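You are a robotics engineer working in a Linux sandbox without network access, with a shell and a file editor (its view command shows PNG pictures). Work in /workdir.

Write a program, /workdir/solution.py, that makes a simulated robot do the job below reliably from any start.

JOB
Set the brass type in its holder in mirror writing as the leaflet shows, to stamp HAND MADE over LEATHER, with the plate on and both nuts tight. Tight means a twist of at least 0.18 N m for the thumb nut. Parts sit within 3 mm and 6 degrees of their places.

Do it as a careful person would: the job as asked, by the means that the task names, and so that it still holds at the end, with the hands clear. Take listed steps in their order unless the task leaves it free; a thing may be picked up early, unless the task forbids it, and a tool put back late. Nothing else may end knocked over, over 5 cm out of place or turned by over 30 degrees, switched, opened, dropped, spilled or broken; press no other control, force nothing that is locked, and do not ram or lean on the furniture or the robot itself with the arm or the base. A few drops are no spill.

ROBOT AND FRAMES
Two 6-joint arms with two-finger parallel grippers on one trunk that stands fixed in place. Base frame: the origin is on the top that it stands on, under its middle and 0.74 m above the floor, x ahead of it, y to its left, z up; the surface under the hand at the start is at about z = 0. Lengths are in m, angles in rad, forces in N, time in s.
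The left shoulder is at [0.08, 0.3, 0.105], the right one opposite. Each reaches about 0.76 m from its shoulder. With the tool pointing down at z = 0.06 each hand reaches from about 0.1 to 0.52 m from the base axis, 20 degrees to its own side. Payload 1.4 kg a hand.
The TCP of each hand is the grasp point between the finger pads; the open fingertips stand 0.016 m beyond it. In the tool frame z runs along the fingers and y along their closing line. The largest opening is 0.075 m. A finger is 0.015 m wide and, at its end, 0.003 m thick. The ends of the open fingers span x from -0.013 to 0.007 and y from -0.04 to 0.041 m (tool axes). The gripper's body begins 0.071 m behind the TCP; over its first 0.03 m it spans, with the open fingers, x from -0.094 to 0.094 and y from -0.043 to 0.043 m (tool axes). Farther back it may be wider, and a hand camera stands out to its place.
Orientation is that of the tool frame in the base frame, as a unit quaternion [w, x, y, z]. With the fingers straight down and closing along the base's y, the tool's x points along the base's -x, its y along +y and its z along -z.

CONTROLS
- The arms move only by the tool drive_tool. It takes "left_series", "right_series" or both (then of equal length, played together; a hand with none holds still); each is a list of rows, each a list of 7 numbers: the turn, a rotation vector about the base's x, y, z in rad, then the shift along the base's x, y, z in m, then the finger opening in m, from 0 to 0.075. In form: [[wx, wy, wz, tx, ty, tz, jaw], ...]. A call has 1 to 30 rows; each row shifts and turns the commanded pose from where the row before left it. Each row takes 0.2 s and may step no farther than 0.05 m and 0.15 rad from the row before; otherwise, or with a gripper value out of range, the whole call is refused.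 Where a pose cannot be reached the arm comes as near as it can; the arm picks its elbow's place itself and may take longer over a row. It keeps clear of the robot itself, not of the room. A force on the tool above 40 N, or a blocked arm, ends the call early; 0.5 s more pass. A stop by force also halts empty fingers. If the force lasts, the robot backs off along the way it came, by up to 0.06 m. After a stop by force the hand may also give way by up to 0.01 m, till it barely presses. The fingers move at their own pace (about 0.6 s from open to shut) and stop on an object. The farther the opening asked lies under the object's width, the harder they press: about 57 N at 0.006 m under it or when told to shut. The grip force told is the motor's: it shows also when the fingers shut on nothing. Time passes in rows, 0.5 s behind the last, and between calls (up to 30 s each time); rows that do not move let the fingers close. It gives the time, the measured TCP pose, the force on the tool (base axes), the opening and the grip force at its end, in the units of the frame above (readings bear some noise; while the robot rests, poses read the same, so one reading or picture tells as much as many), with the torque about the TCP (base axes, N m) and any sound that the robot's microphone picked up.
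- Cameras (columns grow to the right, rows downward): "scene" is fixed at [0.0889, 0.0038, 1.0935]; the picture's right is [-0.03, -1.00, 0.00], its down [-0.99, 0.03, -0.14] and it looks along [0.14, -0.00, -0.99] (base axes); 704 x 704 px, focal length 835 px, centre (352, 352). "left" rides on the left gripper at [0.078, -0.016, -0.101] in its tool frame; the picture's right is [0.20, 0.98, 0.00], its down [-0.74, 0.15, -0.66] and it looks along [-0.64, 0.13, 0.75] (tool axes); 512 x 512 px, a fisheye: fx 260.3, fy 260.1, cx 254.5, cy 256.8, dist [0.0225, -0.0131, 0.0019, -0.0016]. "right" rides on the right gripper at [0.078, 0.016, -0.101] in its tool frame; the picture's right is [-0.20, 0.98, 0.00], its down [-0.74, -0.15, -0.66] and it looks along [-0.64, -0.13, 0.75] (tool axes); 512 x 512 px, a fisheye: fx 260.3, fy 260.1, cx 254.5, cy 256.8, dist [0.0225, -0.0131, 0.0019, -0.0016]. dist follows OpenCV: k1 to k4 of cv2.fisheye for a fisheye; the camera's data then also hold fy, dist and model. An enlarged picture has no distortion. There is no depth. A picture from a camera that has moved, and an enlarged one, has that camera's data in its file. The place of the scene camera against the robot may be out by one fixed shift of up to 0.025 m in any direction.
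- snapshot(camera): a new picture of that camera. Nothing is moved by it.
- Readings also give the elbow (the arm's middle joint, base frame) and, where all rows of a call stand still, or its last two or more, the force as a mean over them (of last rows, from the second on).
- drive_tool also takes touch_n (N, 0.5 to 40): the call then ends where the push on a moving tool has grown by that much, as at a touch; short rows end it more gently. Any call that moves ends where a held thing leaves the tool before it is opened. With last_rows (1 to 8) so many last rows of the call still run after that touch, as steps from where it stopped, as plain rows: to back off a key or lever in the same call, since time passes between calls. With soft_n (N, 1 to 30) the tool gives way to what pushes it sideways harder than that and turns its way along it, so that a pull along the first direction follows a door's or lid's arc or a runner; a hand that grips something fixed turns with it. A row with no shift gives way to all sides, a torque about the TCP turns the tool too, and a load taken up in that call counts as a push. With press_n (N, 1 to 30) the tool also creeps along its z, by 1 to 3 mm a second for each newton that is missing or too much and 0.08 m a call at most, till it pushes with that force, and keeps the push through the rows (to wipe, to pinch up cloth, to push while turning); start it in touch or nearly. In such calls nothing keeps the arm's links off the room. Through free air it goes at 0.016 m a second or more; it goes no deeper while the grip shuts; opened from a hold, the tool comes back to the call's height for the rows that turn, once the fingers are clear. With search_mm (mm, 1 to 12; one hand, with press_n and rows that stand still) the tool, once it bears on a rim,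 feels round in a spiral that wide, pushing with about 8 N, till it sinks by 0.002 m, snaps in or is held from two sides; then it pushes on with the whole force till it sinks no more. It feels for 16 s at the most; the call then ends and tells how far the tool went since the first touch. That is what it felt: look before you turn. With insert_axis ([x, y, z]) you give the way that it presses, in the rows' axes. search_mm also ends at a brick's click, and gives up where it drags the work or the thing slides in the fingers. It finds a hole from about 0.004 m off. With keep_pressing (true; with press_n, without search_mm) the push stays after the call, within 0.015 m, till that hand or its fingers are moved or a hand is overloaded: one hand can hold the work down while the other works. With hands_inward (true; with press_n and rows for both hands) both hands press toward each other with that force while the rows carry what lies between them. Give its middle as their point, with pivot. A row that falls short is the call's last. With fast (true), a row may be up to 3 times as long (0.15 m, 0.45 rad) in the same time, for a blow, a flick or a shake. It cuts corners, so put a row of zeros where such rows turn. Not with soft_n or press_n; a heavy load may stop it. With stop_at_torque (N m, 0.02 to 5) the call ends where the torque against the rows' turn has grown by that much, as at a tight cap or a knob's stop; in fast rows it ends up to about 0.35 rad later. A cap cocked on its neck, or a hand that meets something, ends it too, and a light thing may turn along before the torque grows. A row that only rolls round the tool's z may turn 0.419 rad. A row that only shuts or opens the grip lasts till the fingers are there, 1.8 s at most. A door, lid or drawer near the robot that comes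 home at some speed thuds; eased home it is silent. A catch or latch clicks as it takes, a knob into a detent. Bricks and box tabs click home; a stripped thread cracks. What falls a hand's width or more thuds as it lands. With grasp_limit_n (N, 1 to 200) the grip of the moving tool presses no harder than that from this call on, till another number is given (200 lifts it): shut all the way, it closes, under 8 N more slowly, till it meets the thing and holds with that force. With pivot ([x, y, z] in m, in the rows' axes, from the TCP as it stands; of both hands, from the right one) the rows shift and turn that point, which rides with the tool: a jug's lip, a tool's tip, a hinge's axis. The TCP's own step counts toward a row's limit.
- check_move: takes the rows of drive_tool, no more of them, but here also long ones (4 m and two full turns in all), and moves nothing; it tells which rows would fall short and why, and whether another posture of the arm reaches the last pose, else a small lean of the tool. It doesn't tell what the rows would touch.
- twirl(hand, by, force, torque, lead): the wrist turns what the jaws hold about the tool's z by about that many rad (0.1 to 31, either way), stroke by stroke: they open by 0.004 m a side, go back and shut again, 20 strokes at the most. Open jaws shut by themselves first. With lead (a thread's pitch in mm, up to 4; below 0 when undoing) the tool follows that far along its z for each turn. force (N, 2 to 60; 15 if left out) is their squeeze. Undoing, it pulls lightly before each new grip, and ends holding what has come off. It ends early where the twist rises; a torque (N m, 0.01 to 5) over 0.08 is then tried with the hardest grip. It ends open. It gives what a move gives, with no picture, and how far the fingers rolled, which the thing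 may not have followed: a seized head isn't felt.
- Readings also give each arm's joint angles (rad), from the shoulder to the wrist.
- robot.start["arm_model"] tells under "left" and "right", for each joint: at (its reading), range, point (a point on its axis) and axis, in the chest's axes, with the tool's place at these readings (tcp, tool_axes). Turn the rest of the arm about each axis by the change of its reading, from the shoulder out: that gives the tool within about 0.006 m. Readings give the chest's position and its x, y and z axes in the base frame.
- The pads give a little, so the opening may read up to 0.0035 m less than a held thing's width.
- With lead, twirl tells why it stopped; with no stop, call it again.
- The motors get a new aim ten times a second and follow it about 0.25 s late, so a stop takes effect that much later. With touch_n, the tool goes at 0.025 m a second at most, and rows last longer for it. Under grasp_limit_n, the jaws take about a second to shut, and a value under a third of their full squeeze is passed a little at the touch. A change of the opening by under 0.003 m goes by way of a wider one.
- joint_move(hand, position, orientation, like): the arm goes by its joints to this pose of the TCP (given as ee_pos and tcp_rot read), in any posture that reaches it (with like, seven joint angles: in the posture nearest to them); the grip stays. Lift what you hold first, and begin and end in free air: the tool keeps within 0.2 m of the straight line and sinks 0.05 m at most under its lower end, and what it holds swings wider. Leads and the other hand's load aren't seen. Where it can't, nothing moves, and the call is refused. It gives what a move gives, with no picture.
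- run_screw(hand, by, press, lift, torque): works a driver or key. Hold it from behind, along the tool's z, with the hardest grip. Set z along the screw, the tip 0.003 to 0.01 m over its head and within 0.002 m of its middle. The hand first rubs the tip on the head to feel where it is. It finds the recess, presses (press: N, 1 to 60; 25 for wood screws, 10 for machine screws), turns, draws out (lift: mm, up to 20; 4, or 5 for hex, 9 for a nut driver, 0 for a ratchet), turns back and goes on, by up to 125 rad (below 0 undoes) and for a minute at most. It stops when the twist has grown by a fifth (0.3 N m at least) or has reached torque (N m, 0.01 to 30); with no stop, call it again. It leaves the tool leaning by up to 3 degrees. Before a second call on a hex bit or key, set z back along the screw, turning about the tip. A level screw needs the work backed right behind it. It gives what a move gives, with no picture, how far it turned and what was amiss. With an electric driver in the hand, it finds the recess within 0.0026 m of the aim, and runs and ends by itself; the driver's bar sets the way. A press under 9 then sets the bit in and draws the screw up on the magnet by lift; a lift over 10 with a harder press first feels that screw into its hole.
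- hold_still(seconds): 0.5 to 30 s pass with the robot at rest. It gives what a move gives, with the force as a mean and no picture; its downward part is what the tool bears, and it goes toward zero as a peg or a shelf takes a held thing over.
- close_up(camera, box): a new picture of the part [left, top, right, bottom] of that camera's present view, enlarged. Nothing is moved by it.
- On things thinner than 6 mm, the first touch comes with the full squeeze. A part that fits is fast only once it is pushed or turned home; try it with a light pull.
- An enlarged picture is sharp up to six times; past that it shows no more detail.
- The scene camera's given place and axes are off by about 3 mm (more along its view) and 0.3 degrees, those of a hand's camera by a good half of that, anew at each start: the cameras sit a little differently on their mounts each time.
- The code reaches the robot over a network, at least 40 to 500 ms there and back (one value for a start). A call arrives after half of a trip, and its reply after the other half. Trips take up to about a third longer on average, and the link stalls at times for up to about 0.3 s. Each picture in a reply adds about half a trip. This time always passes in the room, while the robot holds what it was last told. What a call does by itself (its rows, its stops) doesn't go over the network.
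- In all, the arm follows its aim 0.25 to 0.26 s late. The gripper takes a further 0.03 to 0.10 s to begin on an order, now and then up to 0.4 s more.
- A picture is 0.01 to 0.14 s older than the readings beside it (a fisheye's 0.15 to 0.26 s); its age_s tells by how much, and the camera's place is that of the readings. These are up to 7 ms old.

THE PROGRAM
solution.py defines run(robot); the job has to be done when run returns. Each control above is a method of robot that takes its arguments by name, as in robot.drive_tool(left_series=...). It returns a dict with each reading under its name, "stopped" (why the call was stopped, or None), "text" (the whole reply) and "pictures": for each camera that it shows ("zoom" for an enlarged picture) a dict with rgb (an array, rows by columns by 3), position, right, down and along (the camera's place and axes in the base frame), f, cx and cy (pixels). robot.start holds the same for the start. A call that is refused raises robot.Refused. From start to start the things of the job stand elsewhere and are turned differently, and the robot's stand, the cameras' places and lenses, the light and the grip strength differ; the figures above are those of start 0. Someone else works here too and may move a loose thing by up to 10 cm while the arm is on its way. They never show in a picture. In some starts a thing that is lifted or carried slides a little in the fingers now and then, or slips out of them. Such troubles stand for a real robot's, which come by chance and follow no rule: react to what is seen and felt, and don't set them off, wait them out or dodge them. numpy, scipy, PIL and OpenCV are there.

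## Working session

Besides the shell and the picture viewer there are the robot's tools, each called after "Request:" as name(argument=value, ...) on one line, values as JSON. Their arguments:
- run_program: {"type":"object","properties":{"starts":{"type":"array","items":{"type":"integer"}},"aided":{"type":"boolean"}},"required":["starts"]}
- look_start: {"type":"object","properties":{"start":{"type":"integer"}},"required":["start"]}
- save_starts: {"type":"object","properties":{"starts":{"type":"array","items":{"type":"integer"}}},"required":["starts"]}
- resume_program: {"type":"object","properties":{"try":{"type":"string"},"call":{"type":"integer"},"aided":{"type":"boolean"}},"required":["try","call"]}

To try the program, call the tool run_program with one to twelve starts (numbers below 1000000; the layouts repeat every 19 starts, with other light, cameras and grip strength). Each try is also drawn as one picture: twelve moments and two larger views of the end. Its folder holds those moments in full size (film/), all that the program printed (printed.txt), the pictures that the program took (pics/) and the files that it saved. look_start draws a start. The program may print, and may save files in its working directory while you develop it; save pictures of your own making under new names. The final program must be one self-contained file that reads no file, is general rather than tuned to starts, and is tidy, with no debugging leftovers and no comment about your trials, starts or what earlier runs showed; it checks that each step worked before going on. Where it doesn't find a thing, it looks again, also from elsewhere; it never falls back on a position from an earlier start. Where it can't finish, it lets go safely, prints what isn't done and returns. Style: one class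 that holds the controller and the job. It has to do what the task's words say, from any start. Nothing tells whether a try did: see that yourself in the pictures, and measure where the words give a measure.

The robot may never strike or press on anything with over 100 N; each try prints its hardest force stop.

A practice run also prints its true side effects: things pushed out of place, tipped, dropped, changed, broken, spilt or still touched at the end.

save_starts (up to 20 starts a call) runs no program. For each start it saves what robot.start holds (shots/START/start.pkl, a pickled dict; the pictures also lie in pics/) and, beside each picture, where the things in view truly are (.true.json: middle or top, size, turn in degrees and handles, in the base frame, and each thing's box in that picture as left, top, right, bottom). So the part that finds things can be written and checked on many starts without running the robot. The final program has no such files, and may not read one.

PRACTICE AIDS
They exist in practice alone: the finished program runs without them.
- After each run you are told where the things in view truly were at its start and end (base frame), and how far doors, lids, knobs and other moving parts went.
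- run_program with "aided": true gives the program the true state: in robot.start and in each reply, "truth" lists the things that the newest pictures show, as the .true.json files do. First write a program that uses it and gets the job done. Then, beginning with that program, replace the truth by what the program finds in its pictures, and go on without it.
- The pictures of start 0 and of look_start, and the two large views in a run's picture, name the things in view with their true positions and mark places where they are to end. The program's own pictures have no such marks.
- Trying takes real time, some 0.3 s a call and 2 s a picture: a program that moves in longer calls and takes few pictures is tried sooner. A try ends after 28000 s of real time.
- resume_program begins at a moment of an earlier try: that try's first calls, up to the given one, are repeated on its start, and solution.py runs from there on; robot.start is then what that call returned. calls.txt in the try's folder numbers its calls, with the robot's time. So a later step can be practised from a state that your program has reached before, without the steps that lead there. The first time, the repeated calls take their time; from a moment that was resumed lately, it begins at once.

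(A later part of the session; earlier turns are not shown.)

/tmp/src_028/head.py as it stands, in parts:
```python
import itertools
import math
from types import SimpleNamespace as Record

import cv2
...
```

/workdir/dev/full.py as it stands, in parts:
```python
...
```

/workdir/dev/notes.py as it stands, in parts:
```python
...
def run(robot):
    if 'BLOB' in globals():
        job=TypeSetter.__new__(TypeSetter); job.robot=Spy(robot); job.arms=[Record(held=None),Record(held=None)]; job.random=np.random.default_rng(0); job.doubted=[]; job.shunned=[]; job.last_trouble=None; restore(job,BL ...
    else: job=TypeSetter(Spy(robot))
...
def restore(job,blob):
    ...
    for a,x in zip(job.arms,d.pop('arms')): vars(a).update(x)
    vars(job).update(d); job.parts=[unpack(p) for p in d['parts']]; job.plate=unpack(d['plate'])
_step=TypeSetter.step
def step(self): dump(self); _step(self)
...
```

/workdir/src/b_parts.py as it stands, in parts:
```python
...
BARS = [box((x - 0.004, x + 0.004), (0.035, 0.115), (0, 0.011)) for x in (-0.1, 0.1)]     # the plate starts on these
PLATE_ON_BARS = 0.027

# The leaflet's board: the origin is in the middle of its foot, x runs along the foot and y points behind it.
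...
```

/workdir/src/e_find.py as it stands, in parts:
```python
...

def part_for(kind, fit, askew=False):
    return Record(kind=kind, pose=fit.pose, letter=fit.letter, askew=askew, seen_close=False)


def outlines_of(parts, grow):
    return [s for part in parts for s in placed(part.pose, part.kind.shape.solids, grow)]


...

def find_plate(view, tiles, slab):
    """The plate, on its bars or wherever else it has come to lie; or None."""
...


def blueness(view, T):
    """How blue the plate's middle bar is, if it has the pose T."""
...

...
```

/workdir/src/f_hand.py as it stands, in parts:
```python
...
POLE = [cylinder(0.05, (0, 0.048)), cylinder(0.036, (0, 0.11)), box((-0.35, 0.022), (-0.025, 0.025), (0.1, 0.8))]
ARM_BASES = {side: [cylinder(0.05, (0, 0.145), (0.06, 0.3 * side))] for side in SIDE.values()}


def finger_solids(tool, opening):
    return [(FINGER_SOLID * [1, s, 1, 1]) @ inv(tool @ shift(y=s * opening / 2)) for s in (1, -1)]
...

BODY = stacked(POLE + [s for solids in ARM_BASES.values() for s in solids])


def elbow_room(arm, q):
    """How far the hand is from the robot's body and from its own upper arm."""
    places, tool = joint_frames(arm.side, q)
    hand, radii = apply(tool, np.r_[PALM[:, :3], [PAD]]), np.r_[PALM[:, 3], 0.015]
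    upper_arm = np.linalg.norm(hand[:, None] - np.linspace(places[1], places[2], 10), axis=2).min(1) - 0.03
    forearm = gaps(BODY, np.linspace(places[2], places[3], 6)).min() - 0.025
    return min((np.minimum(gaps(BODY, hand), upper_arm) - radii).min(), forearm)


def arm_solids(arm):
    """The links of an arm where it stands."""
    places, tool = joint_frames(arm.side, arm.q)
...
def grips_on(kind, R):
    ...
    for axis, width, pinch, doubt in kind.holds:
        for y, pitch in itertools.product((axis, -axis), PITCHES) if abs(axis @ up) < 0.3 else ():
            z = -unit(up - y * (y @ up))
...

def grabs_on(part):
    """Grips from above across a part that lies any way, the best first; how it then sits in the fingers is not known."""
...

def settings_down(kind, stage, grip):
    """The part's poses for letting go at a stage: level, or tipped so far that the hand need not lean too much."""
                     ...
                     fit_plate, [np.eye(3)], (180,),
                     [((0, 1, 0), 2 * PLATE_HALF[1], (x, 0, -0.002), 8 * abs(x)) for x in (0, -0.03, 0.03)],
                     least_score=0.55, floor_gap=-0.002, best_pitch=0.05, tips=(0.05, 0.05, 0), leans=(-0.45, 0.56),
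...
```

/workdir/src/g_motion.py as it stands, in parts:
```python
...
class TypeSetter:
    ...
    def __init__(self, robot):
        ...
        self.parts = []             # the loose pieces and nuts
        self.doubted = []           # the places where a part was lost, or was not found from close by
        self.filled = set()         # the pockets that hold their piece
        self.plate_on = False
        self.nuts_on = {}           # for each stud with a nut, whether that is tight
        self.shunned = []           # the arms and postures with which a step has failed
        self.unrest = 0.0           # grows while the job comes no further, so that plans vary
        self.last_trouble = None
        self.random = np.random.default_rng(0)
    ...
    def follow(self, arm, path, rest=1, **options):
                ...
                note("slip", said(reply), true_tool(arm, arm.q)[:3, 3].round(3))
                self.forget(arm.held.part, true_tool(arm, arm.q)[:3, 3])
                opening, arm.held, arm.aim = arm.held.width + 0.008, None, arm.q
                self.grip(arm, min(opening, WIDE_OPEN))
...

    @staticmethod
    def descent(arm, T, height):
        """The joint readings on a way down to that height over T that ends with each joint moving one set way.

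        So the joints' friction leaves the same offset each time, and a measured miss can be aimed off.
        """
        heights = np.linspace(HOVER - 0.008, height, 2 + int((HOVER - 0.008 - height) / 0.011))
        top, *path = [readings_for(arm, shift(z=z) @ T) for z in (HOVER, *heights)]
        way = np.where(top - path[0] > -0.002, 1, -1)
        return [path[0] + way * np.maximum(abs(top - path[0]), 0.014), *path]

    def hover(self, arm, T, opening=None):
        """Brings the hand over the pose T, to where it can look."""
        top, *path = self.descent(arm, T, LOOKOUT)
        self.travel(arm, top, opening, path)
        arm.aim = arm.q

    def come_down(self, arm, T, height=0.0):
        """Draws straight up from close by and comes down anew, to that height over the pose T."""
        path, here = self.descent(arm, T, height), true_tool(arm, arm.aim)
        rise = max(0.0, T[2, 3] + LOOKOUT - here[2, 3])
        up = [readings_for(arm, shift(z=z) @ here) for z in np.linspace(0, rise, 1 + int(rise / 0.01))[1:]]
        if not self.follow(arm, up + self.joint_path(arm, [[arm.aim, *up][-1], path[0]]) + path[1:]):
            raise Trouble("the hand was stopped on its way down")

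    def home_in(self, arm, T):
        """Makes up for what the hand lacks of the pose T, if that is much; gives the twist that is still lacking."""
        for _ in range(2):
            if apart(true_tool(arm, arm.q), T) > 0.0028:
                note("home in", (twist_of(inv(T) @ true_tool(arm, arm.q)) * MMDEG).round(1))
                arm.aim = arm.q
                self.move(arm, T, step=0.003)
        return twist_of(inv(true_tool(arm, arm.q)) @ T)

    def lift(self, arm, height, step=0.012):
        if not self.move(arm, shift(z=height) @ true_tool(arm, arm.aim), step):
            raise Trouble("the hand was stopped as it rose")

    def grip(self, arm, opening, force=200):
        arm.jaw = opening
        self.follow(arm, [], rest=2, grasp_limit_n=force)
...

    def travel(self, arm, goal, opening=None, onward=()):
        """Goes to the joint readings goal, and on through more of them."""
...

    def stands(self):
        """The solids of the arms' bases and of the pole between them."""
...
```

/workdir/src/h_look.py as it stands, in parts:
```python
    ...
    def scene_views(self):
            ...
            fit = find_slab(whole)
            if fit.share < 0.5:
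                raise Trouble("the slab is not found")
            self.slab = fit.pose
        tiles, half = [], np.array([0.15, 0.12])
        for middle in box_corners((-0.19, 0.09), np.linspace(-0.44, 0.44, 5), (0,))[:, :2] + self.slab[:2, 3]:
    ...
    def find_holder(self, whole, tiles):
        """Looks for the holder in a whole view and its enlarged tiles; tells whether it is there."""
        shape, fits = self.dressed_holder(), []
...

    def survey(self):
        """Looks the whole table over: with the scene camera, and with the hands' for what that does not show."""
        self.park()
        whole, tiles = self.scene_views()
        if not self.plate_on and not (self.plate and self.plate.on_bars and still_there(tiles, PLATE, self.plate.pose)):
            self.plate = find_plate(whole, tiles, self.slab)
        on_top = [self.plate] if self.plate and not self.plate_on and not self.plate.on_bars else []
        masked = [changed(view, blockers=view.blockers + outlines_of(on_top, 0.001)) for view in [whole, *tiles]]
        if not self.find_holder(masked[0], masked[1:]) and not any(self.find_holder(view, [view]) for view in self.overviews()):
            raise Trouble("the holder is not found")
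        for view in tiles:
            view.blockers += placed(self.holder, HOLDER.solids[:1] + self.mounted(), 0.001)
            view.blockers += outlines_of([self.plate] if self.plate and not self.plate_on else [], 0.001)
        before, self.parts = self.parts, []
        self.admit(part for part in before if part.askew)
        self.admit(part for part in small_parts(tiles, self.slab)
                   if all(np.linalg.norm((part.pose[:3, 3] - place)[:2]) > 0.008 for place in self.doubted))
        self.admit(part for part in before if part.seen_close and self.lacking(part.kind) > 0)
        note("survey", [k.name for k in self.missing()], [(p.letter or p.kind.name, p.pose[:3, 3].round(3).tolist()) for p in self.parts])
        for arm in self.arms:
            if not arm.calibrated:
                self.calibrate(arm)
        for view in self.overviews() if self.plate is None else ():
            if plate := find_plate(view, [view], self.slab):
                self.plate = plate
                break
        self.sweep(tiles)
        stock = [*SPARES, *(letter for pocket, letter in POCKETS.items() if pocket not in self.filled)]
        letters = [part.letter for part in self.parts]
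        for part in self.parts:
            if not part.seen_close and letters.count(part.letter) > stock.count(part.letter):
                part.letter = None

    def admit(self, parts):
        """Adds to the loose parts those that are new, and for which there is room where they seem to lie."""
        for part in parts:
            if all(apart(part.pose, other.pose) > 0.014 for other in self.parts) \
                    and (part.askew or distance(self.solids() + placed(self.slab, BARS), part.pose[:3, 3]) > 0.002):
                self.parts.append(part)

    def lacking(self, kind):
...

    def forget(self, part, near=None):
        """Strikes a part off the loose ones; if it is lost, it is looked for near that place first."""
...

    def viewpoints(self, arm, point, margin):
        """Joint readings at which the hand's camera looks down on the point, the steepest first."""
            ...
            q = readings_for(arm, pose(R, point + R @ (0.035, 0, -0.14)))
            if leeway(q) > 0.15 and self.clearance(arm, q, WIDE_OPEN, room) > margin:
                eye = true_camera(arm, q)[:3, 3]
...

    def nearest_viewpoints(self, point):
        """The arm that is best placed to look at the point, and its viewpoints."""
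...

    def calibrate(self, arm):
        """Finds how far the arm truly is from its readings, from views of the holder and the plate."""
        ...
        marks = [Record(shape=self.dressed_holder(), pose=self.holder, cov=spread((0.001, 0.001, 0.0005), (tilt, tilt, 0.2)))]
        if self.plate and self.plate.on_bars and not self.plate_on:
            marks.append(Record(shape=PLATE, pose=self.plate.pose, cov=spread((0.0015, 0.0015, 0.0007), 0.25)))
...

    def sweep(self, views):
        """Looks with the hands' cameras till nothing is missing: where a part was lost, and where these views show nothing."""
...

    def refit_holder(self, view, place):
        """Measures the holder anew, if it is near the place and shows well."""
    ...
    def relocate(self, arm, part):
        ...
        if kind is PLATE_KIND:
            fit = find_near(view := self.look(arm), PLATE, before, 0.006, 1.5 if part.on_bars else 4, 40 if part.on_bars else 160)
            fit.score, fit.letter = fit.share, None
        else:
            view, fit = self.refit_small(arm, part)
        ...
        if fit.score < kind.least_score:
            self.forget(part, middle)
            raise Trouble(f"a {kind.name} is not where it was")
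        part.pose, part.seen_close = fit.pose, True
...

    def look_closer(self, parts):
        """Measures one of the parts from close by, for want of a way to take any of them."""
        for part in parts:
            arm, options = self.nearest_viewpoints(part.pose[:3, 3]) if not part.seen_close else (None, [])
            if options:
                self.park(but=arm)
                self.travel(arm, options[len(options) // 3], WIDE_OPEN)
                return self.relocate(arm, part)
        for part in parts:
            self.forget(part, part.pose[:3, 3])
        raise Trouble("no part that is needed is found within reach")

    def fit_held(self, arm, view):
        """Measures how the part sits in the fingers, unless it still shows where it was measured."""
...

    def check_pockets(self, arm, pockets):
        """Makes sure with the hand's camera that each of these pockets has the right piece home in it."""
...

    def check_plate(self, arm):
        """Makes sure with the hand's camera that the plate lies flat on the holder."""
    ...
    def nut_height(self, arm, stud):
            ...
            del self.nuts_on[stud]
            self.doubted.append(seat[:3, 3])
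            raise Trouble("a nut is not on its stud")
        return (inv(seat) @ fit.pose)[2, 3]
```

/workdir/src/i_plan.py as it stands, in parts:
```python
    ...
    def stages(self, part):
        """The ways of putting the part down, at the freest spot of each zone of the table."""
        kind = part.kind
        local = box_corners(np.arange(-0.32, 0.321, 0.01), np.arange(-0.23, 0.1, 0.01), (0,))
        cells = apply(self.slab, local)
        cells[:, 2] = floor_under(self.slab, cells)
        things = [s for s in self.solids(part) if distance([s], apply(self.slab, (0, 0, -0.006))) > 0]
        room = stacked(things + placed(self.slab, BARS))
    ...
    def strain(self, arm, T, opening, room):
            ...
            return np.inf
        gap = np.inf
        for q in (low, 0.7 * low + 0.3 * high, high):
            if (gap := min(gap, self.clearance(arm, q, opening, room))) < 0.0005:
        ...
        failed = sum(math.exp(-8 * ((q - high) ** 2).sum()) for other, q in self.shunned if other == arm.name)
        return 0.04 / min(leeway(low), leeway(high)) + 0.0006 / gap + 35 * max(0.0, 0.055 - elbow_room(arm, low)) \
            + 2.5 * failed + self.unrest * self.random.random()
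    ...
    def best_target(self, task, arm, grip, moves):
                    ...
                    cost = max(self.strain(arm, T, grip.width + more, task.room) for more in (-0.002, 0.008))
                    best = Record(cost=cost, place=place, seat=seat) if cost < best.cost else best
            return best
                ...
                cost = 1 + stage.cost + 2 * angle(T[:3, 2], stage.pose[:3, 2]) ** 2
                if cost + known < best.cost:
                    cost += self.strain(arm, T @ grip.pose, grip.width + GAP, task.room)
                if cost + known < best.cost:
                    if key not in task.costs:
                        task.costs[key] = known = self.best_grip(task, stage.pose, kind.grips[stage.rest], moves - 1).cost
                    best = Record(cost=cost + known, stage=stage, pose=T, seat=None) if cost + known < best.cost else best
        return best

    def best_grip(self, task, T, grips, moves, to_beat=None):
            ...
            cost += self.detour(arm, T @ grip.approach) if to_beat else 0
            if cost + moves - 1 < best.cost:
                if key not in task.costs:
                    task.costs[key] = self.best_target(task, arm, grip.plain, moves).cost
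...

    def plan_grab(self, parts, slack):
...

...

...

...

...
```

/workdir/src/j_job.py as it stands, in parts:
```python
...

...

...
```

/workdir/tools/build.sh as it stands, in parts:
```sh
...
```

```bash
cd /workdir; cp -r src /tmp/src_028b; cat tools/ed.py; python3 - <<'E'
import pickle,re,collections
D=[d for s in (0,1,2) for d in pickle.load(open(f'/workdir/runs/031_start{s}/probe.pkl','rb'))]
print(collections.Counter(re.sub(r'-?[\d.]+','N',re.sub(r'row [\d, ]+\(','row L (',d[3])) for d in D).most_common(12))
E
grep -n "holder \[\|plate \|TROUBLE" runs/028_start47/log.txt | cut -c1-170 | head -40
```

```text
import os; os.chdir('/workdir')
def _p(f): return f if '/' in f else 'src/%s.py'%f
def sub(f,*pairs):
    f=_p(f); s=open(f).read()
    for a,b in zip(pairs[::2],pairs[1::2]):
        assert a in s,(f,a); s=s.replace(a,b)
    open(f,'w').write(s)
def between(f,a,b,new):
    f=_p(f); s=open(f).read(); i=s.index(a); j=s.index(b,i) if b else len(s); open(f,'w').write(s[:i]+new+s[j:])
[("right hand would fall short: row L (row N: the arm would meet the robot's body; short by N m and N rad; no clear posture reaches the last pose from here)", 357), ("left hand would fall short: row L (row N: the arm would meet the robot's body; short by N m and N rad; no clear posture reaches the last pose from here)", 339), ('every row is in reach', 336), ("right hand would fall short: row L (row N: the arm would meet the robot's body; short by N m and N rad; no clear posture reaches the last pose from here; it does with the tool turned by [N, N, N] rad about the base axes)", 169), ("left hand would fall short: row L (row N: the arm would meet the robot's body; short by N m and N rad; no clear posture reaches the last pose from here; it does with the tool turned by [N,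 N, N] rad about the base axes)", 164), ("left hand would fall short: row L (row N: the arm would meet the robot's body; short by N m and N rad; another posture of the arm reaches the last pose)", 15), ("right hand would fall short: row L (row N: the arm would meet the robot's body; short by N m and N rad; another posture of the arm reaches the last pose)", 13)]
1:12 5/53/8 plate 0.0 0.0
2:12 5/65/13 plate 0.29 [ 0.341 -0.393  0.04 ]
3:12 5/81/18 plate 0.0 0.0
4:12 5/103/23 plate 0.0 0.0
5:12 5/149/32 holder [0.28, 0.29, 0.28, 0.43, 0.32, 0.3, 0.29, 0.33]
7:15 49/208/34 holder [0.91, 0.6, 0.61, 0.48, 0.56, 0.61, 0.48, 0.61]
53:48 189/480/77 plate 0.0 0.0
54:48 189/481/78 plate 0.58 [0.536 0.029 0.045]
55:48 189/483/79 plate 0.43 [ 0.6   -0.287  0.025]
56:48 189/485/81 plate 0.0 0.0
59:52 210/504/82 plate 0.95 [ 0.429 -0.041  0.024]
139:111 340/704/103 TROUBLE a part slipped out of the fingers
141:124 348/737/110 plate 0.0 0.0
142:124 348/742/115 plate 0.3 [ 0.339 -0.388  0.043]
143:124 348/748/120 plate 0.0 0.0
144:124 348/755/125 plate 0.0 0.0
145:124 348/780/144 holder [0.29, 0.29, 0.33, 0.32, 0.27, 0.28, 0.3, 0.31, 0.31, 0.3, 0.31, 0.3, 0.32, 0.32, 0.32, 0.33]
149:129 413/849/166 plate 0.0 0.0
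150:129 413/851/167 plate 0.0 0.0
151:129 413/853/169 plate 0.0 0.0
152:129 413/855/171 plate 0.0 0.0
155:133 435/880/173 plate 0.94 [ 0.429 -0.043  0.024]
298:246 932/1737/354 TROUBLE a part slipped out of the fingers
300:259 940/1775/359 plate 0.0 0.0
301:259 940/1793/364 plate 0.0 0.0
302:259 940/1807/369 plate 0.0 0.0
303:259 940/1821/374 plate 0.0 0.0
304:259 940/1879/394 holder [0.48, 0.47, 0.46, 0.46, 0.32, 0.32, 0.27, 0.3, 0.33, 0.35, 0.32, 0.28, 0.29, 0.3, 0.37, 0.35]
308:264 1006/1977/417 plate 0.0 0.0
309:264 1006/1981/418 plate 0.0 0.0
310:264 1006/1985/420 plate 0.49 [ 0.633 -0.334  0.008]
311:264 1006/1988/421 plate 0.0 0.0
314:268 1028/2007/423 plate 0.95 [ 0.429 -0.042  0.024]
431:358 1469/2847/633 TROUBLE a piece is not where it was
433:371 1484/2889/638 plate 0.0 0.0
434:371 1484/2893/642 plate 0.3 [ 0.337 -0.383  0.044]
435:371 1484/2898/647 plate 0.0 0.0
436:371 1484/2903/652 plate 0.0 0.0
437:371 1484/2922/671 holder [0.47, 0.47, 0.27, 0.28, 0.26, 0.27, 0.29, 0.29, 0.29, 0.29, 0.26, 0.25, 0.32, 0.28, 0.28, 0.28]
441:376 1545/2994/688 plate 0.0 0.0
```

```bash
cd /workdir; cat > /tmp/e29.py <<'E'
import sys; sys.path.insert(0,'/workdir/tools')
from ed import *
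sub('head','import math\n','import math\nimport re\n')
sub('b_parts','PLATE_ON_BARS = 0.027\n','PLATE_ON_BARS = shift(y=0.075, z=0.011 + PLATE_THICKNESS)\n')

# ---- finding
between('e_find','def find_plate(','def blueness(','''def on_bars(T, slab):
    """Whether a plate with this pose lies level on its bars."""
    return angle(T[:3, 2], UP) < 0.04 and apart(T, slab @ PLATE_ON_BARS) < 0.025


def find_plate(view, tiles, slab, doubted, least):
    """The plate, on its bars or wherever else it has come to lie, if it fits by at least that share; or None."""
    fits = []
    for rest in (shift(z=0.027), shift(z=0.045), pose(rx(0.4), 0.028 * UP), pose(rx(-0.4), 0.028 * UP)):
        fits += [fit for fit in find_long_part(view, tiles, PLATE, slab, 180, rest)
                 if blueness(view, fit.pose) > 0.12 and (fit.share > 0.8 or not near_any(fit.pose, doubted))]
        note("plate", round(best_of(fits).share, 2), best_of(fits).share and best_of(fits).pose[:3, 3].round(3))
        if (fit := best_of(fits)).share > 0.8:
            break
    if fit.share < least:
        return None
    plate = part_for(PLATE_KIND, changed(fit, letter=None), askew=not on_bars(fit.pose, slab))
    if not plate.askew:
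        plate.pose = levelled(pose(fit.pose[:3, :3], along_ray(view, fit.pose[:3, 3], (slab @ PLATE_ON_BARS)[2, 3])))
    return plate


''')
sub('e_find','def outlines_of(parts, grow):','''def near_any(T, places):
    return any(np.linalg.norm((T[:3, 3] - place)[:2]) < 0.008 for place in places)


def outlines_of(parts, grow):''',
'''def part_for(kind, fit, askew=False):
''','''def part_for(kind, fit, askew=False):
    """A loose part; it is askew if it does not rest in one of its usual ways."""
''')

# ---- hand
between('f_hand','ARM_BASES = ','def finger_solids','''ARM_BASES = {side: [cylinder(0.036, (0, 0.145), (0.06, 0.3 * side))] for side in SIDE.values()}
BODY = stacked(POLE + [s for solids in ARM_BASES.values() for s in solids])
# What the robot keeps apart, as balls: the hand with its camera's lead, and the shoulder with the upper arm.
WHOLE_HAND = np.r_[PALM * (1, 1.25, 1, 1) + (0, 0, 0, 0.004), [(0.04, y, -0.22, 0.045) for y in (-0.02, 0.02)]]
UPPER_ARM = np.r_[[(0, 0, 0, 0.044)], np.linspace((-0.029, 0, 0.037, 0.056), (0.048, 0, 0.218, 0.056), 8)]
ROOMY = 0.045       # with that much elbow room there is no need to ask the robot


''')
between('f_hand','BODY = stacked(POLE + [s for solids in ARM_BASES.values() for s in solids])\n\n\ndef elbow_room','def arm_solids','''def elbow_room(arm, q):
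    """About how far the hand is from where the robot would hold it back from its own arm or its body."""
    places, tool = joint_frames(arm.side, q)
    hand, radii = apply(tool, np.r_[WHOLE_HAND[:, :3], [PAD]]), np.r_[WHOLE_HAND[:, 3], 0.015]
    upper_arm = apply(pose(rz(q[0]) @ ry(q[1]), places[1]), UPPER_ARM[:, :3])
    own_arm = (np.linalg.norm(hand[:, None] - upper_arm, axis=2) - UPPER_ARM[:, 3]).min(1)
    forearm = gaps(BODY, np.linspace(places[2], places[3], 6)).min() - 0.025
    return min((np.minimum(gaps(BODY, hand), own_arm) - radii).min(), forearm)


''')
sub('f_hand','if abs(axis @ up) < 0.3 else ():','if abs(axis @ up) < 0.6 else ():',
'''[((0, 1, 0), 2 * PLATE_HALF[1], (x, 0, -0.002), 8 * abs(x)) for x in (0, -0.03, 0.03)],''',
'''[((0, 1, 0), width, (x, 0, -0.002), 8 * abs(x) + cost) for x in (0, -0.03, 0.03)
                      for width, cost in ((2 * PLATE_HALF[1], 0), (0.0157, 0.3))],''')
between('f_hand','def grabs_on(part):','def settings_down','''def grabs_on(part, leans):
    """Grips across a part that lies any way, the best first; how it then sits in the fingers is not known."""
    corners, grabs = part.kind.corners @ part.pose[:3, :3].T, []
    axes = [part.pose[:3, :3] @ axis for axis, _, _, _ in part.kind.holds]
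    narrowest = min(headings(np.eye(3), 180, 2), key=lambda R: np.ptp(corners @ R[:, 1]))
    width, to_part = min(width for _, width, _, _ in part.kind.holds), pose(part.pose[:3, :3].T)
    for heading, lean in itertools.product(headings(narrowest, 360, 15), leans):
        R = heading @ rx(lean)
        across = corners @ R[:, 1]
        cost = 1.5 * math.acos(min(1, abs(axes @ R[:, 1]).max())) + 20 * np.ptp(across) + abs(lean)
        for pitch, aside, higher in itertools.product(PITCHES[1:-1:2], (0, 0.004, -0.004),
                                                      np.arange(-0.002, (corners @ R[:, 2]).max(), 0.003)):
            tool = R @ ry(-pitch) @ DOWN
            T = to_part @ pose(tool, R @ (aside, (across.min() + across.max()) / 2, higher) - tool @ PAD)
            grabs.append(Record(pose=T, approach=T, width=width, blind=True, opening=np.ptp(across) + GAP,
                                cost=cost + 70 * (abs(aside) + higher) + 0.5 * (pitch - 0.1) ** 2))
    return sorted(grabs, key=lambda grab: grab.cost)


''')

# ---- motion
sub('g_motion','''        self.doubted = []           # the places where a part was lost, or was not found from close by
''','''        self.doubted = []           # the places where a part was not found from close by
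        self.lost = []              # the places near which a part has been lost since the last search
        self.likely = None          # how likely a missing part is at each place of the table
        self.holder_sure = False    # whether the holder was found when it was last looked for
        self.type_checked = True    # whether the holder has been looked over since its type may have been upset
''','''        self.shunned = []           # the arms and postures with which a step has failed
''','''        self.shunned = []           # the arms and postures with which a step has failed
        self.barred = []            # those that the robot does not allow, with their elbow room
''','''                self.forget(arm.held.part, true_tool(arm, arm.q)[:3, 3])
''','''                self.lose(arm.held.part, true_tool(arm, arm.q)[:3, 3])
''')
between('g_motion','    @staticmethod\n    def raised(','    def travel(','''    @staticmethod
    def raised(arm, q, rise, pull):
        """The joint readings with the tool higher, and drawn by up to pull toward the middle of the arm's reach."""
        tool = joint_frames(arm.side, q)[1]
        out = tool[:2, 3] - (0.06, 0.3 * arm.side)
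        T = shift(*unit(out) * np.clip(0.25 - np.linalg.norm(out), -pull, pull), rise) @ tool
        return np.clip(joint_angles(arm.side, T), *EASY_REACH)

    def held_back(self, arm, path):
        """The last step of a path at which the robot would hold the arm back to keep it off itself, or -1."""
        steps = np.unique(np.linspace(0, len(path) - 1, 30).round().astype(int))
        rows = self.rows_for(changed(arm, aim=arm.q), [path[k] for k in steps], rest=0)
        listed = re.search(r"fall short: row ([\\d, ]+)", self.robot.check_move(**{arm.name + "_series": rows})["text"])
        note("check", arm.name, len(path), listed and listed[1])
        return steps[int(listed[1].split(",")[-1]) - 1] if listed else -1

    def allowed(self, arm, T, opening):
        """Whether the robot lets the hand come down to the pose T; if not, such postures are barred."""
        low, high = readings_for(arm, T), readings_for(arm, shift(z=HOVER) @ T)
        room = min(elbow_room(arm, low), elbow_room(arm, high))
        if room > ROOMY:
            return True
        outside, inside = self.raised(arm, high, 0.02, 0.08), self.raised(arm, low, 0, -0.003)
        path = [*np.linspace(arm.q, outside, 12), *np.linspace(outside, high, 6)[1:], (low + high) / 2, low, inside]
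        if self.held_back(changed(arm, jaw=opening), path) < len(path) - 4:
            return True
        self.barred.append((arm.name, low, room))
        return False

    def way_to(self, arm, goal):
        """The path to the joint readings goal that keeps best clear of everything."""
        room, start = self.obstacles(arm), arm.q
        width, wide_berth = arm.width if arm.held else max(arm.jaw, arm.width), 0.022 if arm.calibrated else 0.04
        at_start, at_goal = (self.clearance(arm, q, width, room, arm.held) for q in (start, goal))

        def way(rise, pull, via=()):
            over = [self.raised(arm, q, rise, pull) for q in (start, goal)] if rise else []
            path = self.joint_path(arm, [start, *over[:1], *via, *over[1:], goal]) or [goal]
            free = np.array([self.clearance(arm, q, width, room, arm.held) for q in
                             np.r_[path, (np.r_[[start], path][:-1] + path) / 2]])
            own = np.array([elbow_room(arm, q) for q in path])
            return Record(path=path, least=free.min(), plain=own.min() > ROOMY and not via,
                          cost=100 * (np.maximum(wide_berth - np.r_[free, own], 0) ** 2).sum() + 0.2 * rise + 0.001 * len(path))

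        ways = [way(*over) for over in ((0, 0), (0.035, 0), (0.015, 0.08), (0.07, 0.04), (0.12, 0.1))]
        good, bearable = min(wide_berth / 2, at_start - 0.003, at_goal - 0.003), min(0.0, at_start) - 0.002
        for least in [max(good, bearable)] * 60 + [bearable] * 15:
            if (best := min(ways, key=lambda way: way.cost)).least > least:
                note("travel", arm.name, len(best.path), "least %.3f" % best.least, len(ways))
                if best.plain or self.held_back(arm, best.path) < min(2, len(best.path) - 1):
                    return best.path
                ways.remove(best)
            via = np.clip((start + goal) / 2 + self.random.normal(0, 0.4, 6), *EASY_REACH)
            ways.append(way(self.random.choice((0, 0.015, 0.05)), self.random.choice((0, 0.08)), [via]))
        raise Trouble("there is no free way for the hand")

''')
sub('g_motion','ways.remove(best)','best.cost, best.least = np.inf, -np.inf')

# ---- looking
sub('h_look','''        if fit.share < 0.5:
            return False
        before, self.holder = self.holder, bedded(whole, self.slab, fit.pose)
''','''        if fit.share < (0.7 if self.holder_sure else 0.52):
            return self.holder_sure
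        before, self.holder = self.holder, bedded(whole, self.slab, fit.pose)
''','''enlarged tiles; tells whether it is there."""''','''enlarged tiles; tells whether its place is known."""''')
between('h_look','    def survey(self):','    def admit(','''    def survey(self):
        """Looks the whole table over: with the scene camera, and with the hands' for what that does not show."""
        self.park()
        whole, tiles = self.scene_views()
        if not self.plate_on and not (self.plate and still_there(tiles, PLATE, self.plate.pose)):
            self.plate = find_plate(whole, tiles, self.slab, self.doubted, 0.8 if self.plate else 0.62) or self.plate
        loose_plate = [self.plate] if self.plate and not self.plate_on else []
        on_top = outlines_of([plate for plate in loose_plate if plate.askew], 0.001)
        masked = [changed(view, blockers=view.blockers + on_top) for view in [whole, *tiles]]
        if not self.find_holder(masked[0], masked[1:]) and not any(self.find_holder(view, [view]) for view in self.overviews()):
            raise Trouble("the holder is not found")
        self.holder_sure = True
        for view in tiles:
            view.blockers += placed(self.holder, HOLDER.solids[:1] + self.mounted(), 0.001) + outlines_of(loose_plate, 0.001)
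        self.take_stock(tiles)
        for arm in self.arms:
            if not arm.calibrated:
                self.calibrate(arm)
        for view in self.overviews() if self.plate is None else ():
            if plate := find_plate(view, [view], self.slab, self.doubted, 0.62):
                self.plate = plate
                break
        self.proofread()
        self.sweep(tiles)

    def take_stock(self, views):
        """Lists the loose parts anew: those that these views show, and the known ones that they cannot rule out."""
        found = [part for part in small_parts(views, self.slab) if not near_any(part.pose, self.doubted)]
        before, self.parts = self.parts, []
        self.admit(part for part in before
                   if part.askew or part.seen_close and any(apart(part.pose, other.pose) < 0.012 for other in found))
        self.admit(found)
        self.admit(part for part in before if self.lacking(part.kind) > 0
                   and (part.seen_close or not any(shows(view, part.pose[None, :3, 3])[0] for view in views)))
        stock = [*SPARES, *(letter for pocket, letter in POCKETS.items() if pocket not in self.filled)]
        letters = [part.letter for part in self.parts]
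        for part in self.parts:
            if not part.seen_close and letters.count(part.letter) > stock.count(part.letter):
                part.letter = None
        note("survey", [k.name for k in self.missing()], [(p.letter or p.kind.name, p.pose[:3, 3].round(3).tolist()) for p in self.parts])

''')
sub('e_find','def near_any(','''def shows(view, places):
    """At which places of its part of the table the view would show a small part."""
    inside = ((places[:, :2] > view.low) & (places[:, :2] < view.high)).all(1)
    return inside & np.all([in_sight(view, places + d) for d in box_corners(*[(-0.01, 0.01)] * 2, (0.004,))], axis=0)


def near_any(''')
between('h_look','    def forget(','    def viewpoints(','''    def forget(self, part):
        self.parts = [other for other in self.parts if other is not part]

    def lose(self, part, near):
        """Strikes a part off the known ones, to be looked for near that place first."""
        if part is self.plate:
            self.plate, self.type_checked = None, False
        else:
            self.forget(part)
            self.lost.append(near)

''')
sub('h_look','''            if leeway(q) > 0.15 and self.clearance(arm, q, WIDE_OPEN, room) > margin:''',
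'''            if leeway(q) > 0.15 and elbow_room(arm, q) > 0.02 and self.clearance(arm, q, WIDE_OPEN, room) > margin:''',
'if self.plate and self.plate.on_bars and not self.plate_on:','if self.plate and not self.plate.askew:')
between('h_look','    def sweep(self, views):','    def refit_holder(','''    def chances(self, views, cells, covered_cells):
        """How likely a missing part is at each cell: most where one was lost, and where these views show nothing."""
        free = (distance(self.stands() + placed(self.leaflet, LEAFLET.solids), cells) > 0.005) & (cells[:, 0] > 0.0)
        unseen = np.where(np.any([shows(view, cells) for view in views], axis=0) | covered_cells, 0.01, 1.0)
        usual = np.exp(-np.maximum(beyond(self.slab, SLAB_HALF, cells) - 0.05, 0) / 0.03)
        likely = usual * unseen if self.likely is None else np.maximum(self.likely, 0.01 * usual * np.sqrt(unseen))
        while self.lost:
            away = np.linalg.norm((cells - self.lost.pop())[:, :2], axis=1)
            likely += 5 * np.exp(-away / 0.04) + unseen * np.exp(-away / 0.12)
        return likely * free

    def sweep(self, views):
        """Looks with the hands' cameras, at the likeliest places first, till nothing is missing."""
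        cells = apply(self.slab, box_corners(np.arange(-0.5, 0.51, 0.025), np.arange(-0.3, 0.23, 0.025), (0,)))
        cells[:, 2] = floor_under(self.slab, cells) + 0.008
        under = distance(self.solids(), cells) < 0.003
        cells[under, 2] = 0.04
        self.likely = self.chances(views, cells, under)
        near = np.linalg.norm(cells[:, None, :2] - cells[:, :2], axis=2)
        for _ in range(24):
            self.likely *= bool(self.missing())
            worth = (near < 0.06) @ self.likely
            if not self.missing() or worth.max() < 1.5 and self.wanted():
                break
            current = next((arm.side for arm in self.arms if not arm.parked), 0)
            k = np.argmax(worth * np.where(cells[:, 1] * current < -0.08, 0.4, 1))
            self.likely *= np.interp(near[k], (0.03, 0.06, 0.08), (0.1, 0.4, 1))
            if view := self.look_round(cells[k], 0.09):
                self.refit_holder(view, cells[k])
                self.add_parts(view, small_parts([self.among(view, cells[k], 0.1)], self.slab))
                for kind in self.missing():
                    self.add_strays(view, kind)
                self.likely[shows(self.among(view, cells[k], 0.1), cells)] *= 0.03

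    def go_and_face(self, point, slant):
        """Brings a hand's camera over the point, by slant (0 to 1) less steeply than it can be; gives the arm, or None."""
        for arm in sorted(self.arms, key=lambda arm: 0.12 * arm.parked - arm.side * point[1]):
            if options := self.viewpoints(arm, point, 0.025):
                self.park(but=arm)
                self.travel(arm, options[int(slant * len(options))], WIDE_OPEN)
                return arm
        return None

    def look_round(self, middle, half, slant=0.0):
        """A hand's view of the square of the table round the middle, or None."""
        if arm := self.go_and_face(middle, slant + min(self.unrest, 0.6) * self.random.random()):
            view = self.look(arm, middle + at_height(ring(1.06 * half), 0.01))
            return changed(view, middle=middle, low=middle[:2] - half, high=middle[:2] + half)
        return None

    def add_parts(self, view, parts):
        """Admits the parts that a hand's view shows; tells whether any was new."""
        known = len(self.parts)
        self.admit(changed(part, seen_close=True) for part in parts)
        note("sweep", view.middle.round(3), [(p.letter or p.kind.name, p.askew, p.pose[:3, 3].round(3).tolist()) for p in self.parts[known:]])
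        shot("sweep", view, [(p.kind.shape, p.pose) for p in self.parts[known:]])
        return len(self.parts) > known

    def add_strays(self, view, kind):
        """Adds the parts of this kind that a hand's view shows askew, or on top of something."""
        for _ in range(3):
            strays = [part for part in stray_parts(self.among(view, view.middle, 0.1), kind)
                      if self.lacking(kind) > 0 or not near_any(part.pose, self.doubted)]
            if not self.add_parts(view, strays) or self.lacking(kind) <= 0:
                break

''')
between('h_look','    def nearest_viewpoints(','    def calibrate(','')
sub('h_look','''PLATE, before, 0.006, 1.5 if part.on_bars else 4, 40 if part.on_bars else 160)
            fit.score, fit.letter = fit.share, None
''','''PLATE, before, 0.006, *((4, 160) if part.askew else (1.5, 40)))
            fit.score, fit.letter = fit.share, None
            part.askew = not (fit.share and on_bars(fit.pose, self.slab))
''','''            self.forget(part, middle)
            raise Trouble(f"a {kind.name} is not where it was")''','''            self.lose(part, middle)
            self.doubted.append(middle)
            raise Trouble(f"a {kind.name} is not where it was")''')
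between('h_look','    def look_closer(','    def fit_held(','''    def look_closer(self, parts):
        """Measures one of the parts from close by, for want of a way to take any of them."""
        for part in parts:
            if not part.seen_close and (arm := self.go_and_face(part.pose[:3, 3], 0.1 + 0.5 * self.random.random())):
                return self.relocate(arm, part)
        for part in parts:
            self.lose(part, part.pose[:3, 3])
            self.doubted += [] if part.seen_close or part.letter else [part.pose[:3, 3]]
        raise Trouble("no part that is needed is found within reach")

''')
sub('h_look','''        if fit.share < 0.5:
            shot("holderbad"''','''        self.holder_sure = fit.share >= 0.5
        if not self.holder_sure:
            shot("holderbad"''')
between('h_look','    def check_pockets(','    def check_plate(','''    def is_home(self, view, pocket):
        """Whether the right piece is home in the pocket, as far as the view tells against what is believed."""
        T, letter, believed = self.holder @ PIECE_SEATS[pocket], POCKETS[pocket], pocket in self.filled
        on_top = outlines_of([part for part in self.parts if apart(part.pose, T) > 0.006], 0)
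        face = apply(T, box_corners(*[np.linspace(-0.006, 0.006, 4)] * 2, (PIECE_FACE,)))
        if hidden(on_top, face, view.pose[:3, 3]).mean() > 0.2:
            return believed
        others = [s for other in self.filled - {pocket} for s in placed(PIECE_SEATS[other], PIECES[None].solids)]
        among = changed(view, blockers=view.blockers + on_top + placed(self.holder, others + HOLDER.solids))
        fit = refine([among], PIECES[letter], T, spread((0.002, 0.002, 0.0001), 1), 0.001)
        off, guesses = twist_of(inv(T) @ fit.pose), read_letter(view, fit.pose)
        likeness = max(value for value, same, B in guesses if same == letter and B[:3, 0] @ T[:3, 0] > 0.9)
        in_place = fit.share > 0.55 and abs(off[:3]).max() < 0.0028 and np.linalg.norm(off[3:]) < 0.08
        note(*(["seated", letter, believed, "share %.2f" % fit.share, (off * MMDEG).round(2), "%.2f" % likeness, guesses[0][1], "%.2f" % guesses[0][0]] if believed or fit.share > 0.4 else ["empty", letter]))
        if believed:
            return in_place and not (legible(guesses) and guesses[0][0] > likeness + 0.06)
        return in_place and fit.share > 0.7 and legible(guesses) and guesses[0][0] < likeness + 0.02

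    def check_pockets(self, view, pockets):
        """Notes which of these pockets have their piece home in them; tells whether all that had still have."""
        before = set(self.filled)
        for pocket in pockets:
            seat = self.holder @ PIECE_SEATS[pocket]
            if self.is_home(view, pocket):
                self.filled.add(pocket)
                self.parts = [part for part in self.parts if apart(part.pose, seat) > 0.008]
            elif pocket in self.filled:
                shot("seatedbad", view, [(PIECES[POCKETS[pocket]], seat)])
                self.filled.remove(pocket)
                self.lost.append(seat[:3, 3])
        shot("seated", view, [(self.dressed_holder(), self.holder)])
        return self.filled >= before

    def proofread(self):
        """Looks the holder over, a third at a time, if its type may have been upset and the plate is out of the way."""
        if self.type_checked or self.plate is None or self.plate.askew:
            return
        for x in (-0.057, 0, 0.057):
            if view := self.look_round(apply(self.holder, (x, 0, 0.005)), 0.055, slant=0.2):
                self.fit_holder(view)
                if len(self.filled) < len(POCKETS):
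                    self.add_strays(view, PIECE_KIND)
                if not self.check_pockets(view, [pocket for pocket in POCKETS if abs(pocket[0] - x) < 0.02]):
                    self.add_strays(view, PIECE_KIND)
        self.type_checked = True

''')
sub('h_look','''            self.doubted.append(seat[:3, 3])
''','''            self.lost.append(seat[:3, 3])
''')

# ---- planning
sub('i_plan','''        kind = part.kind
        local = box''','''        kind = part.kind
        if kind is PLATE_KIND:
            poses = [self.slab @ PLATE_ON_BARS @ T for T in (np.eye(4), HALF_TURN)]
            return [Record(pose=T, rest=0, floor=T[2, 3] - PLATE_THICKNESS, cost=0.0) for T in poses]
        local = box''','''"""The ways of putting the part down, at the freest spot of each zone of the table."""''',
'''"""The ways of putting the part down: the plate on its bars, others at the freest spot of each zone of the table."""''',
'''        gap = np.inf
        for q in''','''        own, gap = min(elbow_room(arm, low), elbow_room(arm, high)), np.inf
        if own < -0.016 or any(name == arm.name and own < least + 0.004 and np.linalg.norm(q - low) < 0.6
                               for name, q, least in self.barred):
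            return np.inf
        for q in''','35 * max(0.0, 0.055 - elbow_room(arm, low))','40 * max(0.0, 0.035 - own)',
'''    @staticmethod
    def detour(''','''    def shuts_freely(self, arm, T, grip, room):
        """Whether the fingers can shut at the pose T without catching anything but the part."""
        q = readings_for(arm, T)
        return all(self.clearance(arm, q, opening, room) > 0 for opening in np.linspace(grip.width - 0.009, grip.opening, 4)[:-1])

    @staticmethod
    def detour(''',
'''Record(cost=cost, place=place, seat=seat) if''','''Record(cost=cost, place=place, seat=seat, tool=T) if''',
'''                    best = Record(cost=cost + known, stage=stage, pose=T, seat=None) if cost + known < best.cost else best
''','''                    if cost + known < best.cost:
                        best = Record(cost=cost + known, stage=stage, pose=T, seat=None, tool=T @ grip.pose)
''','''            if cost + moves - 1 < best.cost:
''','''            if cost + moves - 1 < best.cost and (not to_beat or self.shuts_freely(arm, T @ grip.approach, grip, task.room)):
''','''            for part in parts:
                grips = grips_on''','''            for part in (part for part in parts if moves > 1 or not part.askew):
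                grips = grips_on''',
'''best = Record(cost=cost, stage=stage, pose=T, seat=None) if cost < best.cost else best''',
'''best = Record(cost=cost, stage=stage, pose=T, seat=None, tool=T @ inv(held.pose)) if cost < best.cost else best''')
between('i_plan','    def plan_grab(','    def open_place_for(','''    def plan_grab(self, parts, slack):
        """The easiest way of just getting hold of one of the parts, so as to set it down in the open; or None."""
        best = Record(cost=np.inf)
        for leans in ((0.0,), (0.3, -0.3, 0.55, -0.55)):
            for part in parts:
                room = self.task_for(part, 1, slack).room
                for grip, arm in itertools.product(grabs_on(part, leans), self.arms):
                    if grip.cost < best.cost:
                        T = part.pose @ grip.pose
                        cost = grip.cost + self.strain(arm, T, grip.opening, room)
                        if cost < best.cost and (cost := cost + self.detour(arm, T)) < best.cost \\
                                and self.shuts_freely(arm, T, grip, room):
                            best = Record(cost=cost, part=part, arm=arm, grip=grip, moves=0)
            if best.cost < np.inf:
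                return best
        return None

    def plan(self, parts, slack=0.0):
        """What to take next, and how: first what lies askew, last what cannot be seated from where it lies; or None."""
        small = [part for part in parts if part.kind is not PLATE_KIND]
        plates = [part for part in parts if part.kind is PLATE_KIND]
        for planner, among, more in ((self.plan_grab, [part for part in small if part.askew], 0.001),
                                     (self.plan_moves, [part for part in small if not part.askew] + plates, 0.0),
                                     (self.plan_moves, plates, 0.003),
                                     (self.plan_grab, [part for part in small if part.seen_close], 0.002)):
            for _ in range(10):
                if (plan := planner(among, slack + more)) is None:
                    break
                if self.allowed(plan.arm, plan.part.pose @ plan.grip.approach, plan.grip.opening):
                    return plan
        return None

''')
between('i_plan','    def target_for(','    def stroke_round(','''    def nearest_target(self, arm, first):
        """The place for the held part from which the fewest moves, but at least that many, seat it; or None."""
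        grip = Record(pose=inv(arm.held.pose), width=arm.held.width)
        for moves, slack in itertools.product(range(first, 5), (0, 0.0015)):
            best = self.best_target(self.task_for(arm.held.part, moves, slack), arm, grip, moves)
            if best.cost < np.inf:
                return best
        return None

    def target_for(self, arm):
        """Where the held part goes next. An unread piece, or a plate that has been dropped, is first put down."""
        held, part = arm.held, arm.held.part
        first = 2 if part.askew or part.kind is PIECE_KIND and part.letter is None else 1
        for _ in range(10):
            target = self.open_place_for(arm) if held.blind else self.nearest_target(arm, first)
            if target is None and not held.blind and part.kind is not PLATE_KIND:
                target = self.open_place_for(arm)
            if target is None:
                break
            if self.allowed(arm, target.tool, arm.width + GAP):
                return target
        raise Trouble(f"there is no place for a {part.kind.name} as it is held")

''')
sub('i_plan','''            runs = itertools.groupby(poses, lambda T: self.strain(arm, self.holder @ T, NUT_OPENING, room) < np.inf)
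''','''            runs = itertools.groupby(poses, lambda T: self.strain(arm, self.holder @ T, NUT_OPENING, room) < np.inf
                                     and elbow_room(arm, readings_for(arm, self.holder @ T)) > 0.012)
''')

# ---- the job
between('j_job','        for slack in (0.0, 0.001, 0.002, 0.002):','        arm.aim, arm.jaw = arm.q, plan.grip.opening','''        for slack in (0.0, 0.001, 0.002, 0.002, None):
            arm, T = plan.arm, part.pose @ plan.grip.approach
            self.park(but=arm)
            note("take", part.letter or part.kind.name, arm.name, "moves", plan.moves, "cost %.2f" % plan.cost, part.pose[:3, 3].round(3), "tool", tool_note(T))
            self.hover(arm, T, plan.grip.opening)
            if slack is None:
                break
            self.relocate(arm, part)
            if not any(part is other for other in self.wanted()) or (plan := self.plan([part], slack)) is None:
                return None
            T = part.pose @ plan.grip.approach
            way = twist_of(inv(true_tool(arm, arm.q)) @ shift(z=LOOKOUT) @ T)
            if plan.arm is arm and np.linalg.norm(way[:3]) < 0.02 and np.linalg.norm(way[3:]) < 0.3:
                break
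        self.type_checked &= not (part.askew and self.by_holder(part.pose))
''')
sub('j_job','''            self.doubted.append((self.holder @ seat)[:3, 3])
''','''            self.lost.append((self.holder @ seat)[:3, 3])
''','''        self.let_go(arm, 0.008)
        self.check_pockets(arm, [target.place])
''','''        self.type_checked &= len(self.filled) < len(POCKETS)
        self.let_go(arm, 0.008)
        view = self.look(arm, apply(self.holder, at_height(ring(0.05, centre=target.place), 0.005)))
        self.fit_holder(view)
        if not self.check_pockets(view, [target.place]):
            raise Trouble("a piece is not home in its pocket")
''','self.plate.pose, self.plate.on_bars = self.holder @ target.seat, False','self.plate.pose, self.plate.askew = self.holder @ target.seat, True')
between('j_job','    def proofread(self):','    def set_plate(','')
sub('j_job','''        """The parts that may be handled next: the type first, then the plate, then the nuts."""
''','''        """The parts that may be handled next: the type first, then the plate, then the nuts."""
        if self.plate and self.plate.askew and not self.plate_on:
            return [self.plate]
''','''        parts = self.wanted()
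        if any(part.kind is PLATE_KIND and part.on_bars for part in parts):
            self.proofread()
''','''        self.proofread()
        parts = self.wanted()
''','''        part = arm.held.part
        unread = part.kind is PIECE_KIND and part.letter is None
        if (target := self.open_place_for(arm) if arm.held.blind else self.target_for(arm, 1 + unread)) is None:
            raise Trouble(f"there is no place for a {part.kind.name} as it is held")
''','''        part, target = arm.held.part, self.target_for(arm)
''','''            self.shunned += [(arm.name, arm.q) for arm in self.arms if not arm.parked]
''','''            for arm in (arm for arm in self.arms if not arm.parked):
                self.shunned.append((arm.name, arm.q))
                self.type_checked &= not self.by_holder(true_tool(arm, arm.q))
''')
sub('g_motion','''    def stands(self):''','''    def by_holder(self, T):
        return self.holder is not None and bool(beyond(self.holder, HOLDER_HALF, T[:3, 3]) < 0.03)

    def stands(self):''')
sub('dev/notes.py',"job.doubted=[]; job.shunned=[];","job.doubted=[]; job.shunned=[]; job.lost=[]; job.barred=[]; job.likely=None; job.holder_sure=job.type_checked=True;",
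"job.plate=unpack(d['plate'])","job.plate=unpack(d['plate'])\n    if job.plate and hasattr(job.plate,'on_bars'): job.plate.askew=not vars(job.plate).pop('on_bars')")
E
python3 /tmp/e29.py && sh tools/build.sh dev/full.py && grep -n "on_bars\|PLATE_ON_BARS\|nearest_viewpoints\|\.forget(\|doubted" src/*.py | cut -c1-170
```

```text
2580 solution.py
src/b_parts.py:75:PLATE_ON_BARS = shift(y=0.075, z=0.011 + PLATE_THICKNESS)
src/e_find.py:364:def on_bars(T, slab):
src/e_find.py:366:    return angle(T[:3, 2], UP) < 0.04 and apart(T, slab @ PLATE_ON_BARS) < 0.025
src/e_find.py:369:def find_plate(view, tiles, slab, doubted, least):
src/e_find.py:374:                 if blueness(view, fit.pose) > 0.12 and (fit.share > 0.8 or not near_any(fit.pose, doubted))]
src/e_find.py:380:    plate = part_for(PLATE_KIND, changed(fit, letter=None), askew=not on_bars(fit.pose, slab))
src/e_find.py:382:        plate.pose = levelled(pose(fit.pose[:3, :3], along_ray(view, fit.pose[:3, 3], (slab @ PLATE_ON_BARS)[2, 3])))
src/g_motion.py:23:        self.doubted = []           # the places where a part was not found from close by
src/h_look.py:114:            self.plate = find_plate(whole, tiles, self.slab, self.doubted, 0.8 if self.plate else 0.62) or self.plate
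src/h_look.py:128:            if plate := find_plate(view, [view], self.slab, self.doubted, 0.62):
src/h_look.py:136:        found = [part for part in small_parts(views, self.slab) if not near_any(part.pose, self.doubted)]
src/h_look.py:173:            self.forget(part)
src/h_look.py:289:                      if self.lacking(kind) > 0 or not near_any(part.pose, self.doubted)]
src/h_look.py:322:            part.askew = not (fit.share and on_bars(fit.pose, self.slab))
src/h_look.py:329:            self.doubted.append(middle)
src/h_look.py:349:            self.doubted += [] if part.seen_close or part.letter else [part.pose[:3, 3]]
src/i_plan.py:19:            poses = [self.slab @ PLATE_ON_BARS @ T for T in (np.eye(4), HALF_TURN)]
src/j_job.py:150:        self.forget(part)
src/j_job.py:168:        self.forget(part)
```

```bash
cd /workdir; cat > /tmp/e30.py <<'E'
import sys; sys.path.insert(0,'/workdir/tools')
from ed import *
sub('g_motion','''        outside, inside = self.raised(arm, high, 0.02, 0.08), self.raised(arm, low, 0, -0.003)
        path = [*np.linspace(arm.q, outside, 12), *np.linspace(outside, high, 6)[1:], (low + high) / 2, low, inside]
''','''        outside = self.raised(arm, high, 0.02, 0.08)
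        path = [*np.linspace(arm.q, outside, 12), *np.linspace(outside, high, 6)[1:], (low + high) / 2, low,
                low + 0.04 * (low - outside)]
''')
sub('j_job','return [self.plate] if self.plate else []','return [self.plate] if self.plate and self.type_checked else []')
sub('tools/p2.py',"letter=None,on_bars=True,askew=False","letter=None,askew=False",
"tg=job.open_place_for(arm) if plan.grip.blind else job.target_for(arm,1+(part.kind is PIECE_KIND and part.letter is None)); worst","tg=target(job,arm); worst",
"def load_job(s):","TypeSetter.held_back=lambda s,a,p:-1 if min(elbow_room(a,q) for q in p[-4:])>0.003 else len(p)-1\ndef target(job,arm):\n    try: return job.target_for(arm)\n    except Trouble: return None\ndef load_job(s):")
E
python3 /tmp/e30.py; ls /tmp/lay*.pkl | wc -l; (timeout 560 python3 tools/p2.py 0 1 2 3 4 5 6 7 > /tmp/a.txt 2>&1 &); timeout 560 python3 tools/p2.py 8 9 10 12 13 15 16 18 > /tmp/b.txt 2>&1; sleep 20; cat /tmp/a.txt /tmp/b.txt
```

```text
16
0 27 24s worst 4 Ar Er Er Ar Tr Dr *r Al *l Rl Dl Mr Er>2 Er ?r>3 ?r>2 Nr ?r>3 ?l>2 Hl ?r>3 ?r>2 Hr unseen:L Pr or or
1 28 113s worst 88 Er Hr Tr *r Lr Ar Rl Dl *l Al ?l>2 Nl Ar>2 Al ?l>3 ?l>2 Dl ?l>3 ?l>2 Ml ?l>3 ?l>2 El unseen:EH Pl ol #ol>0 ol
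2 27 27s worst 11 Dl Al *l Ml El Al Lr Hr Tr Er Rr Hr *l El>2 El ?l>3 ?r>2 Nr ?l>3 ?l>2 Al !?l>3 ?l>2 Dl Pl ol or
8 28 26s worst 7 Dl Al Hl Dl Al *l *l Rl Nl El Ar Er Er>2 Er ?r>2 Mr ?r>3 ?l>2 Tl ?r>3 ?r>2 Hr !?l>3 ?l>2 Ll Pl ol or
9 25 22s worst 5 Er Nr Ar *r Hr Hr Ar Tr *r Mr Lr Rl Al Dl>2 Dl Er>2 El Dl>2 Dl ?l>3 ?l>2 El Pl ol or
10 24 13s worst 2 Hr Ar Dr Er Ar Hr Tr Lr Er Mr *l Nl Er ?r>2 Rr Al>2 Ar ?l>2 *r Dr>2 Dr Pr or or
12 28 24s worst 5 Ar Hr Er *r Ar Lr Rr Nl Al Er Er>2 Er Mr>2 Mr Dr>2 Dr Dr>2 Dr ?r>3 ?r>2 Hr ?l>3 ?r>2 Tr unseen:* Pr or or
13 25 17s worst 4 Hl Dl *l Nl Al El Ar Hr Lr Tr Dl *l Er Rl>2 Rl ?l>3 ?r>2 Ml ?l>3 ?l>2 Al unseen:E Pl ol unseen nut
15 26 19s worst 3 Dl *l Rl *l Al Hl Hr Tr Er Mr Nl El Ll>2 Lr Dl>2 Dr Ar>2 Ar Ar>2 Ar ?r>3 ?l>2 Er Pr or unseen nut
16 24 17s worst 3 Ar Er Tr Ar *l Nl El Ml Ll *l Dl Al Rl>2 Rl ?l>3 ?r>2 Hr ?r>3 ?l>2 Dl unseen:EH Pl ol or
18 26 23s worst 5 Er Nr Tr Ar Lr Hr Rr Ar *r Dr Mr Er Dl Hr>2 Hr Ar>2 Ar *r>2 *r ?l>3 ?l>2 El Pr or or>2 or
```

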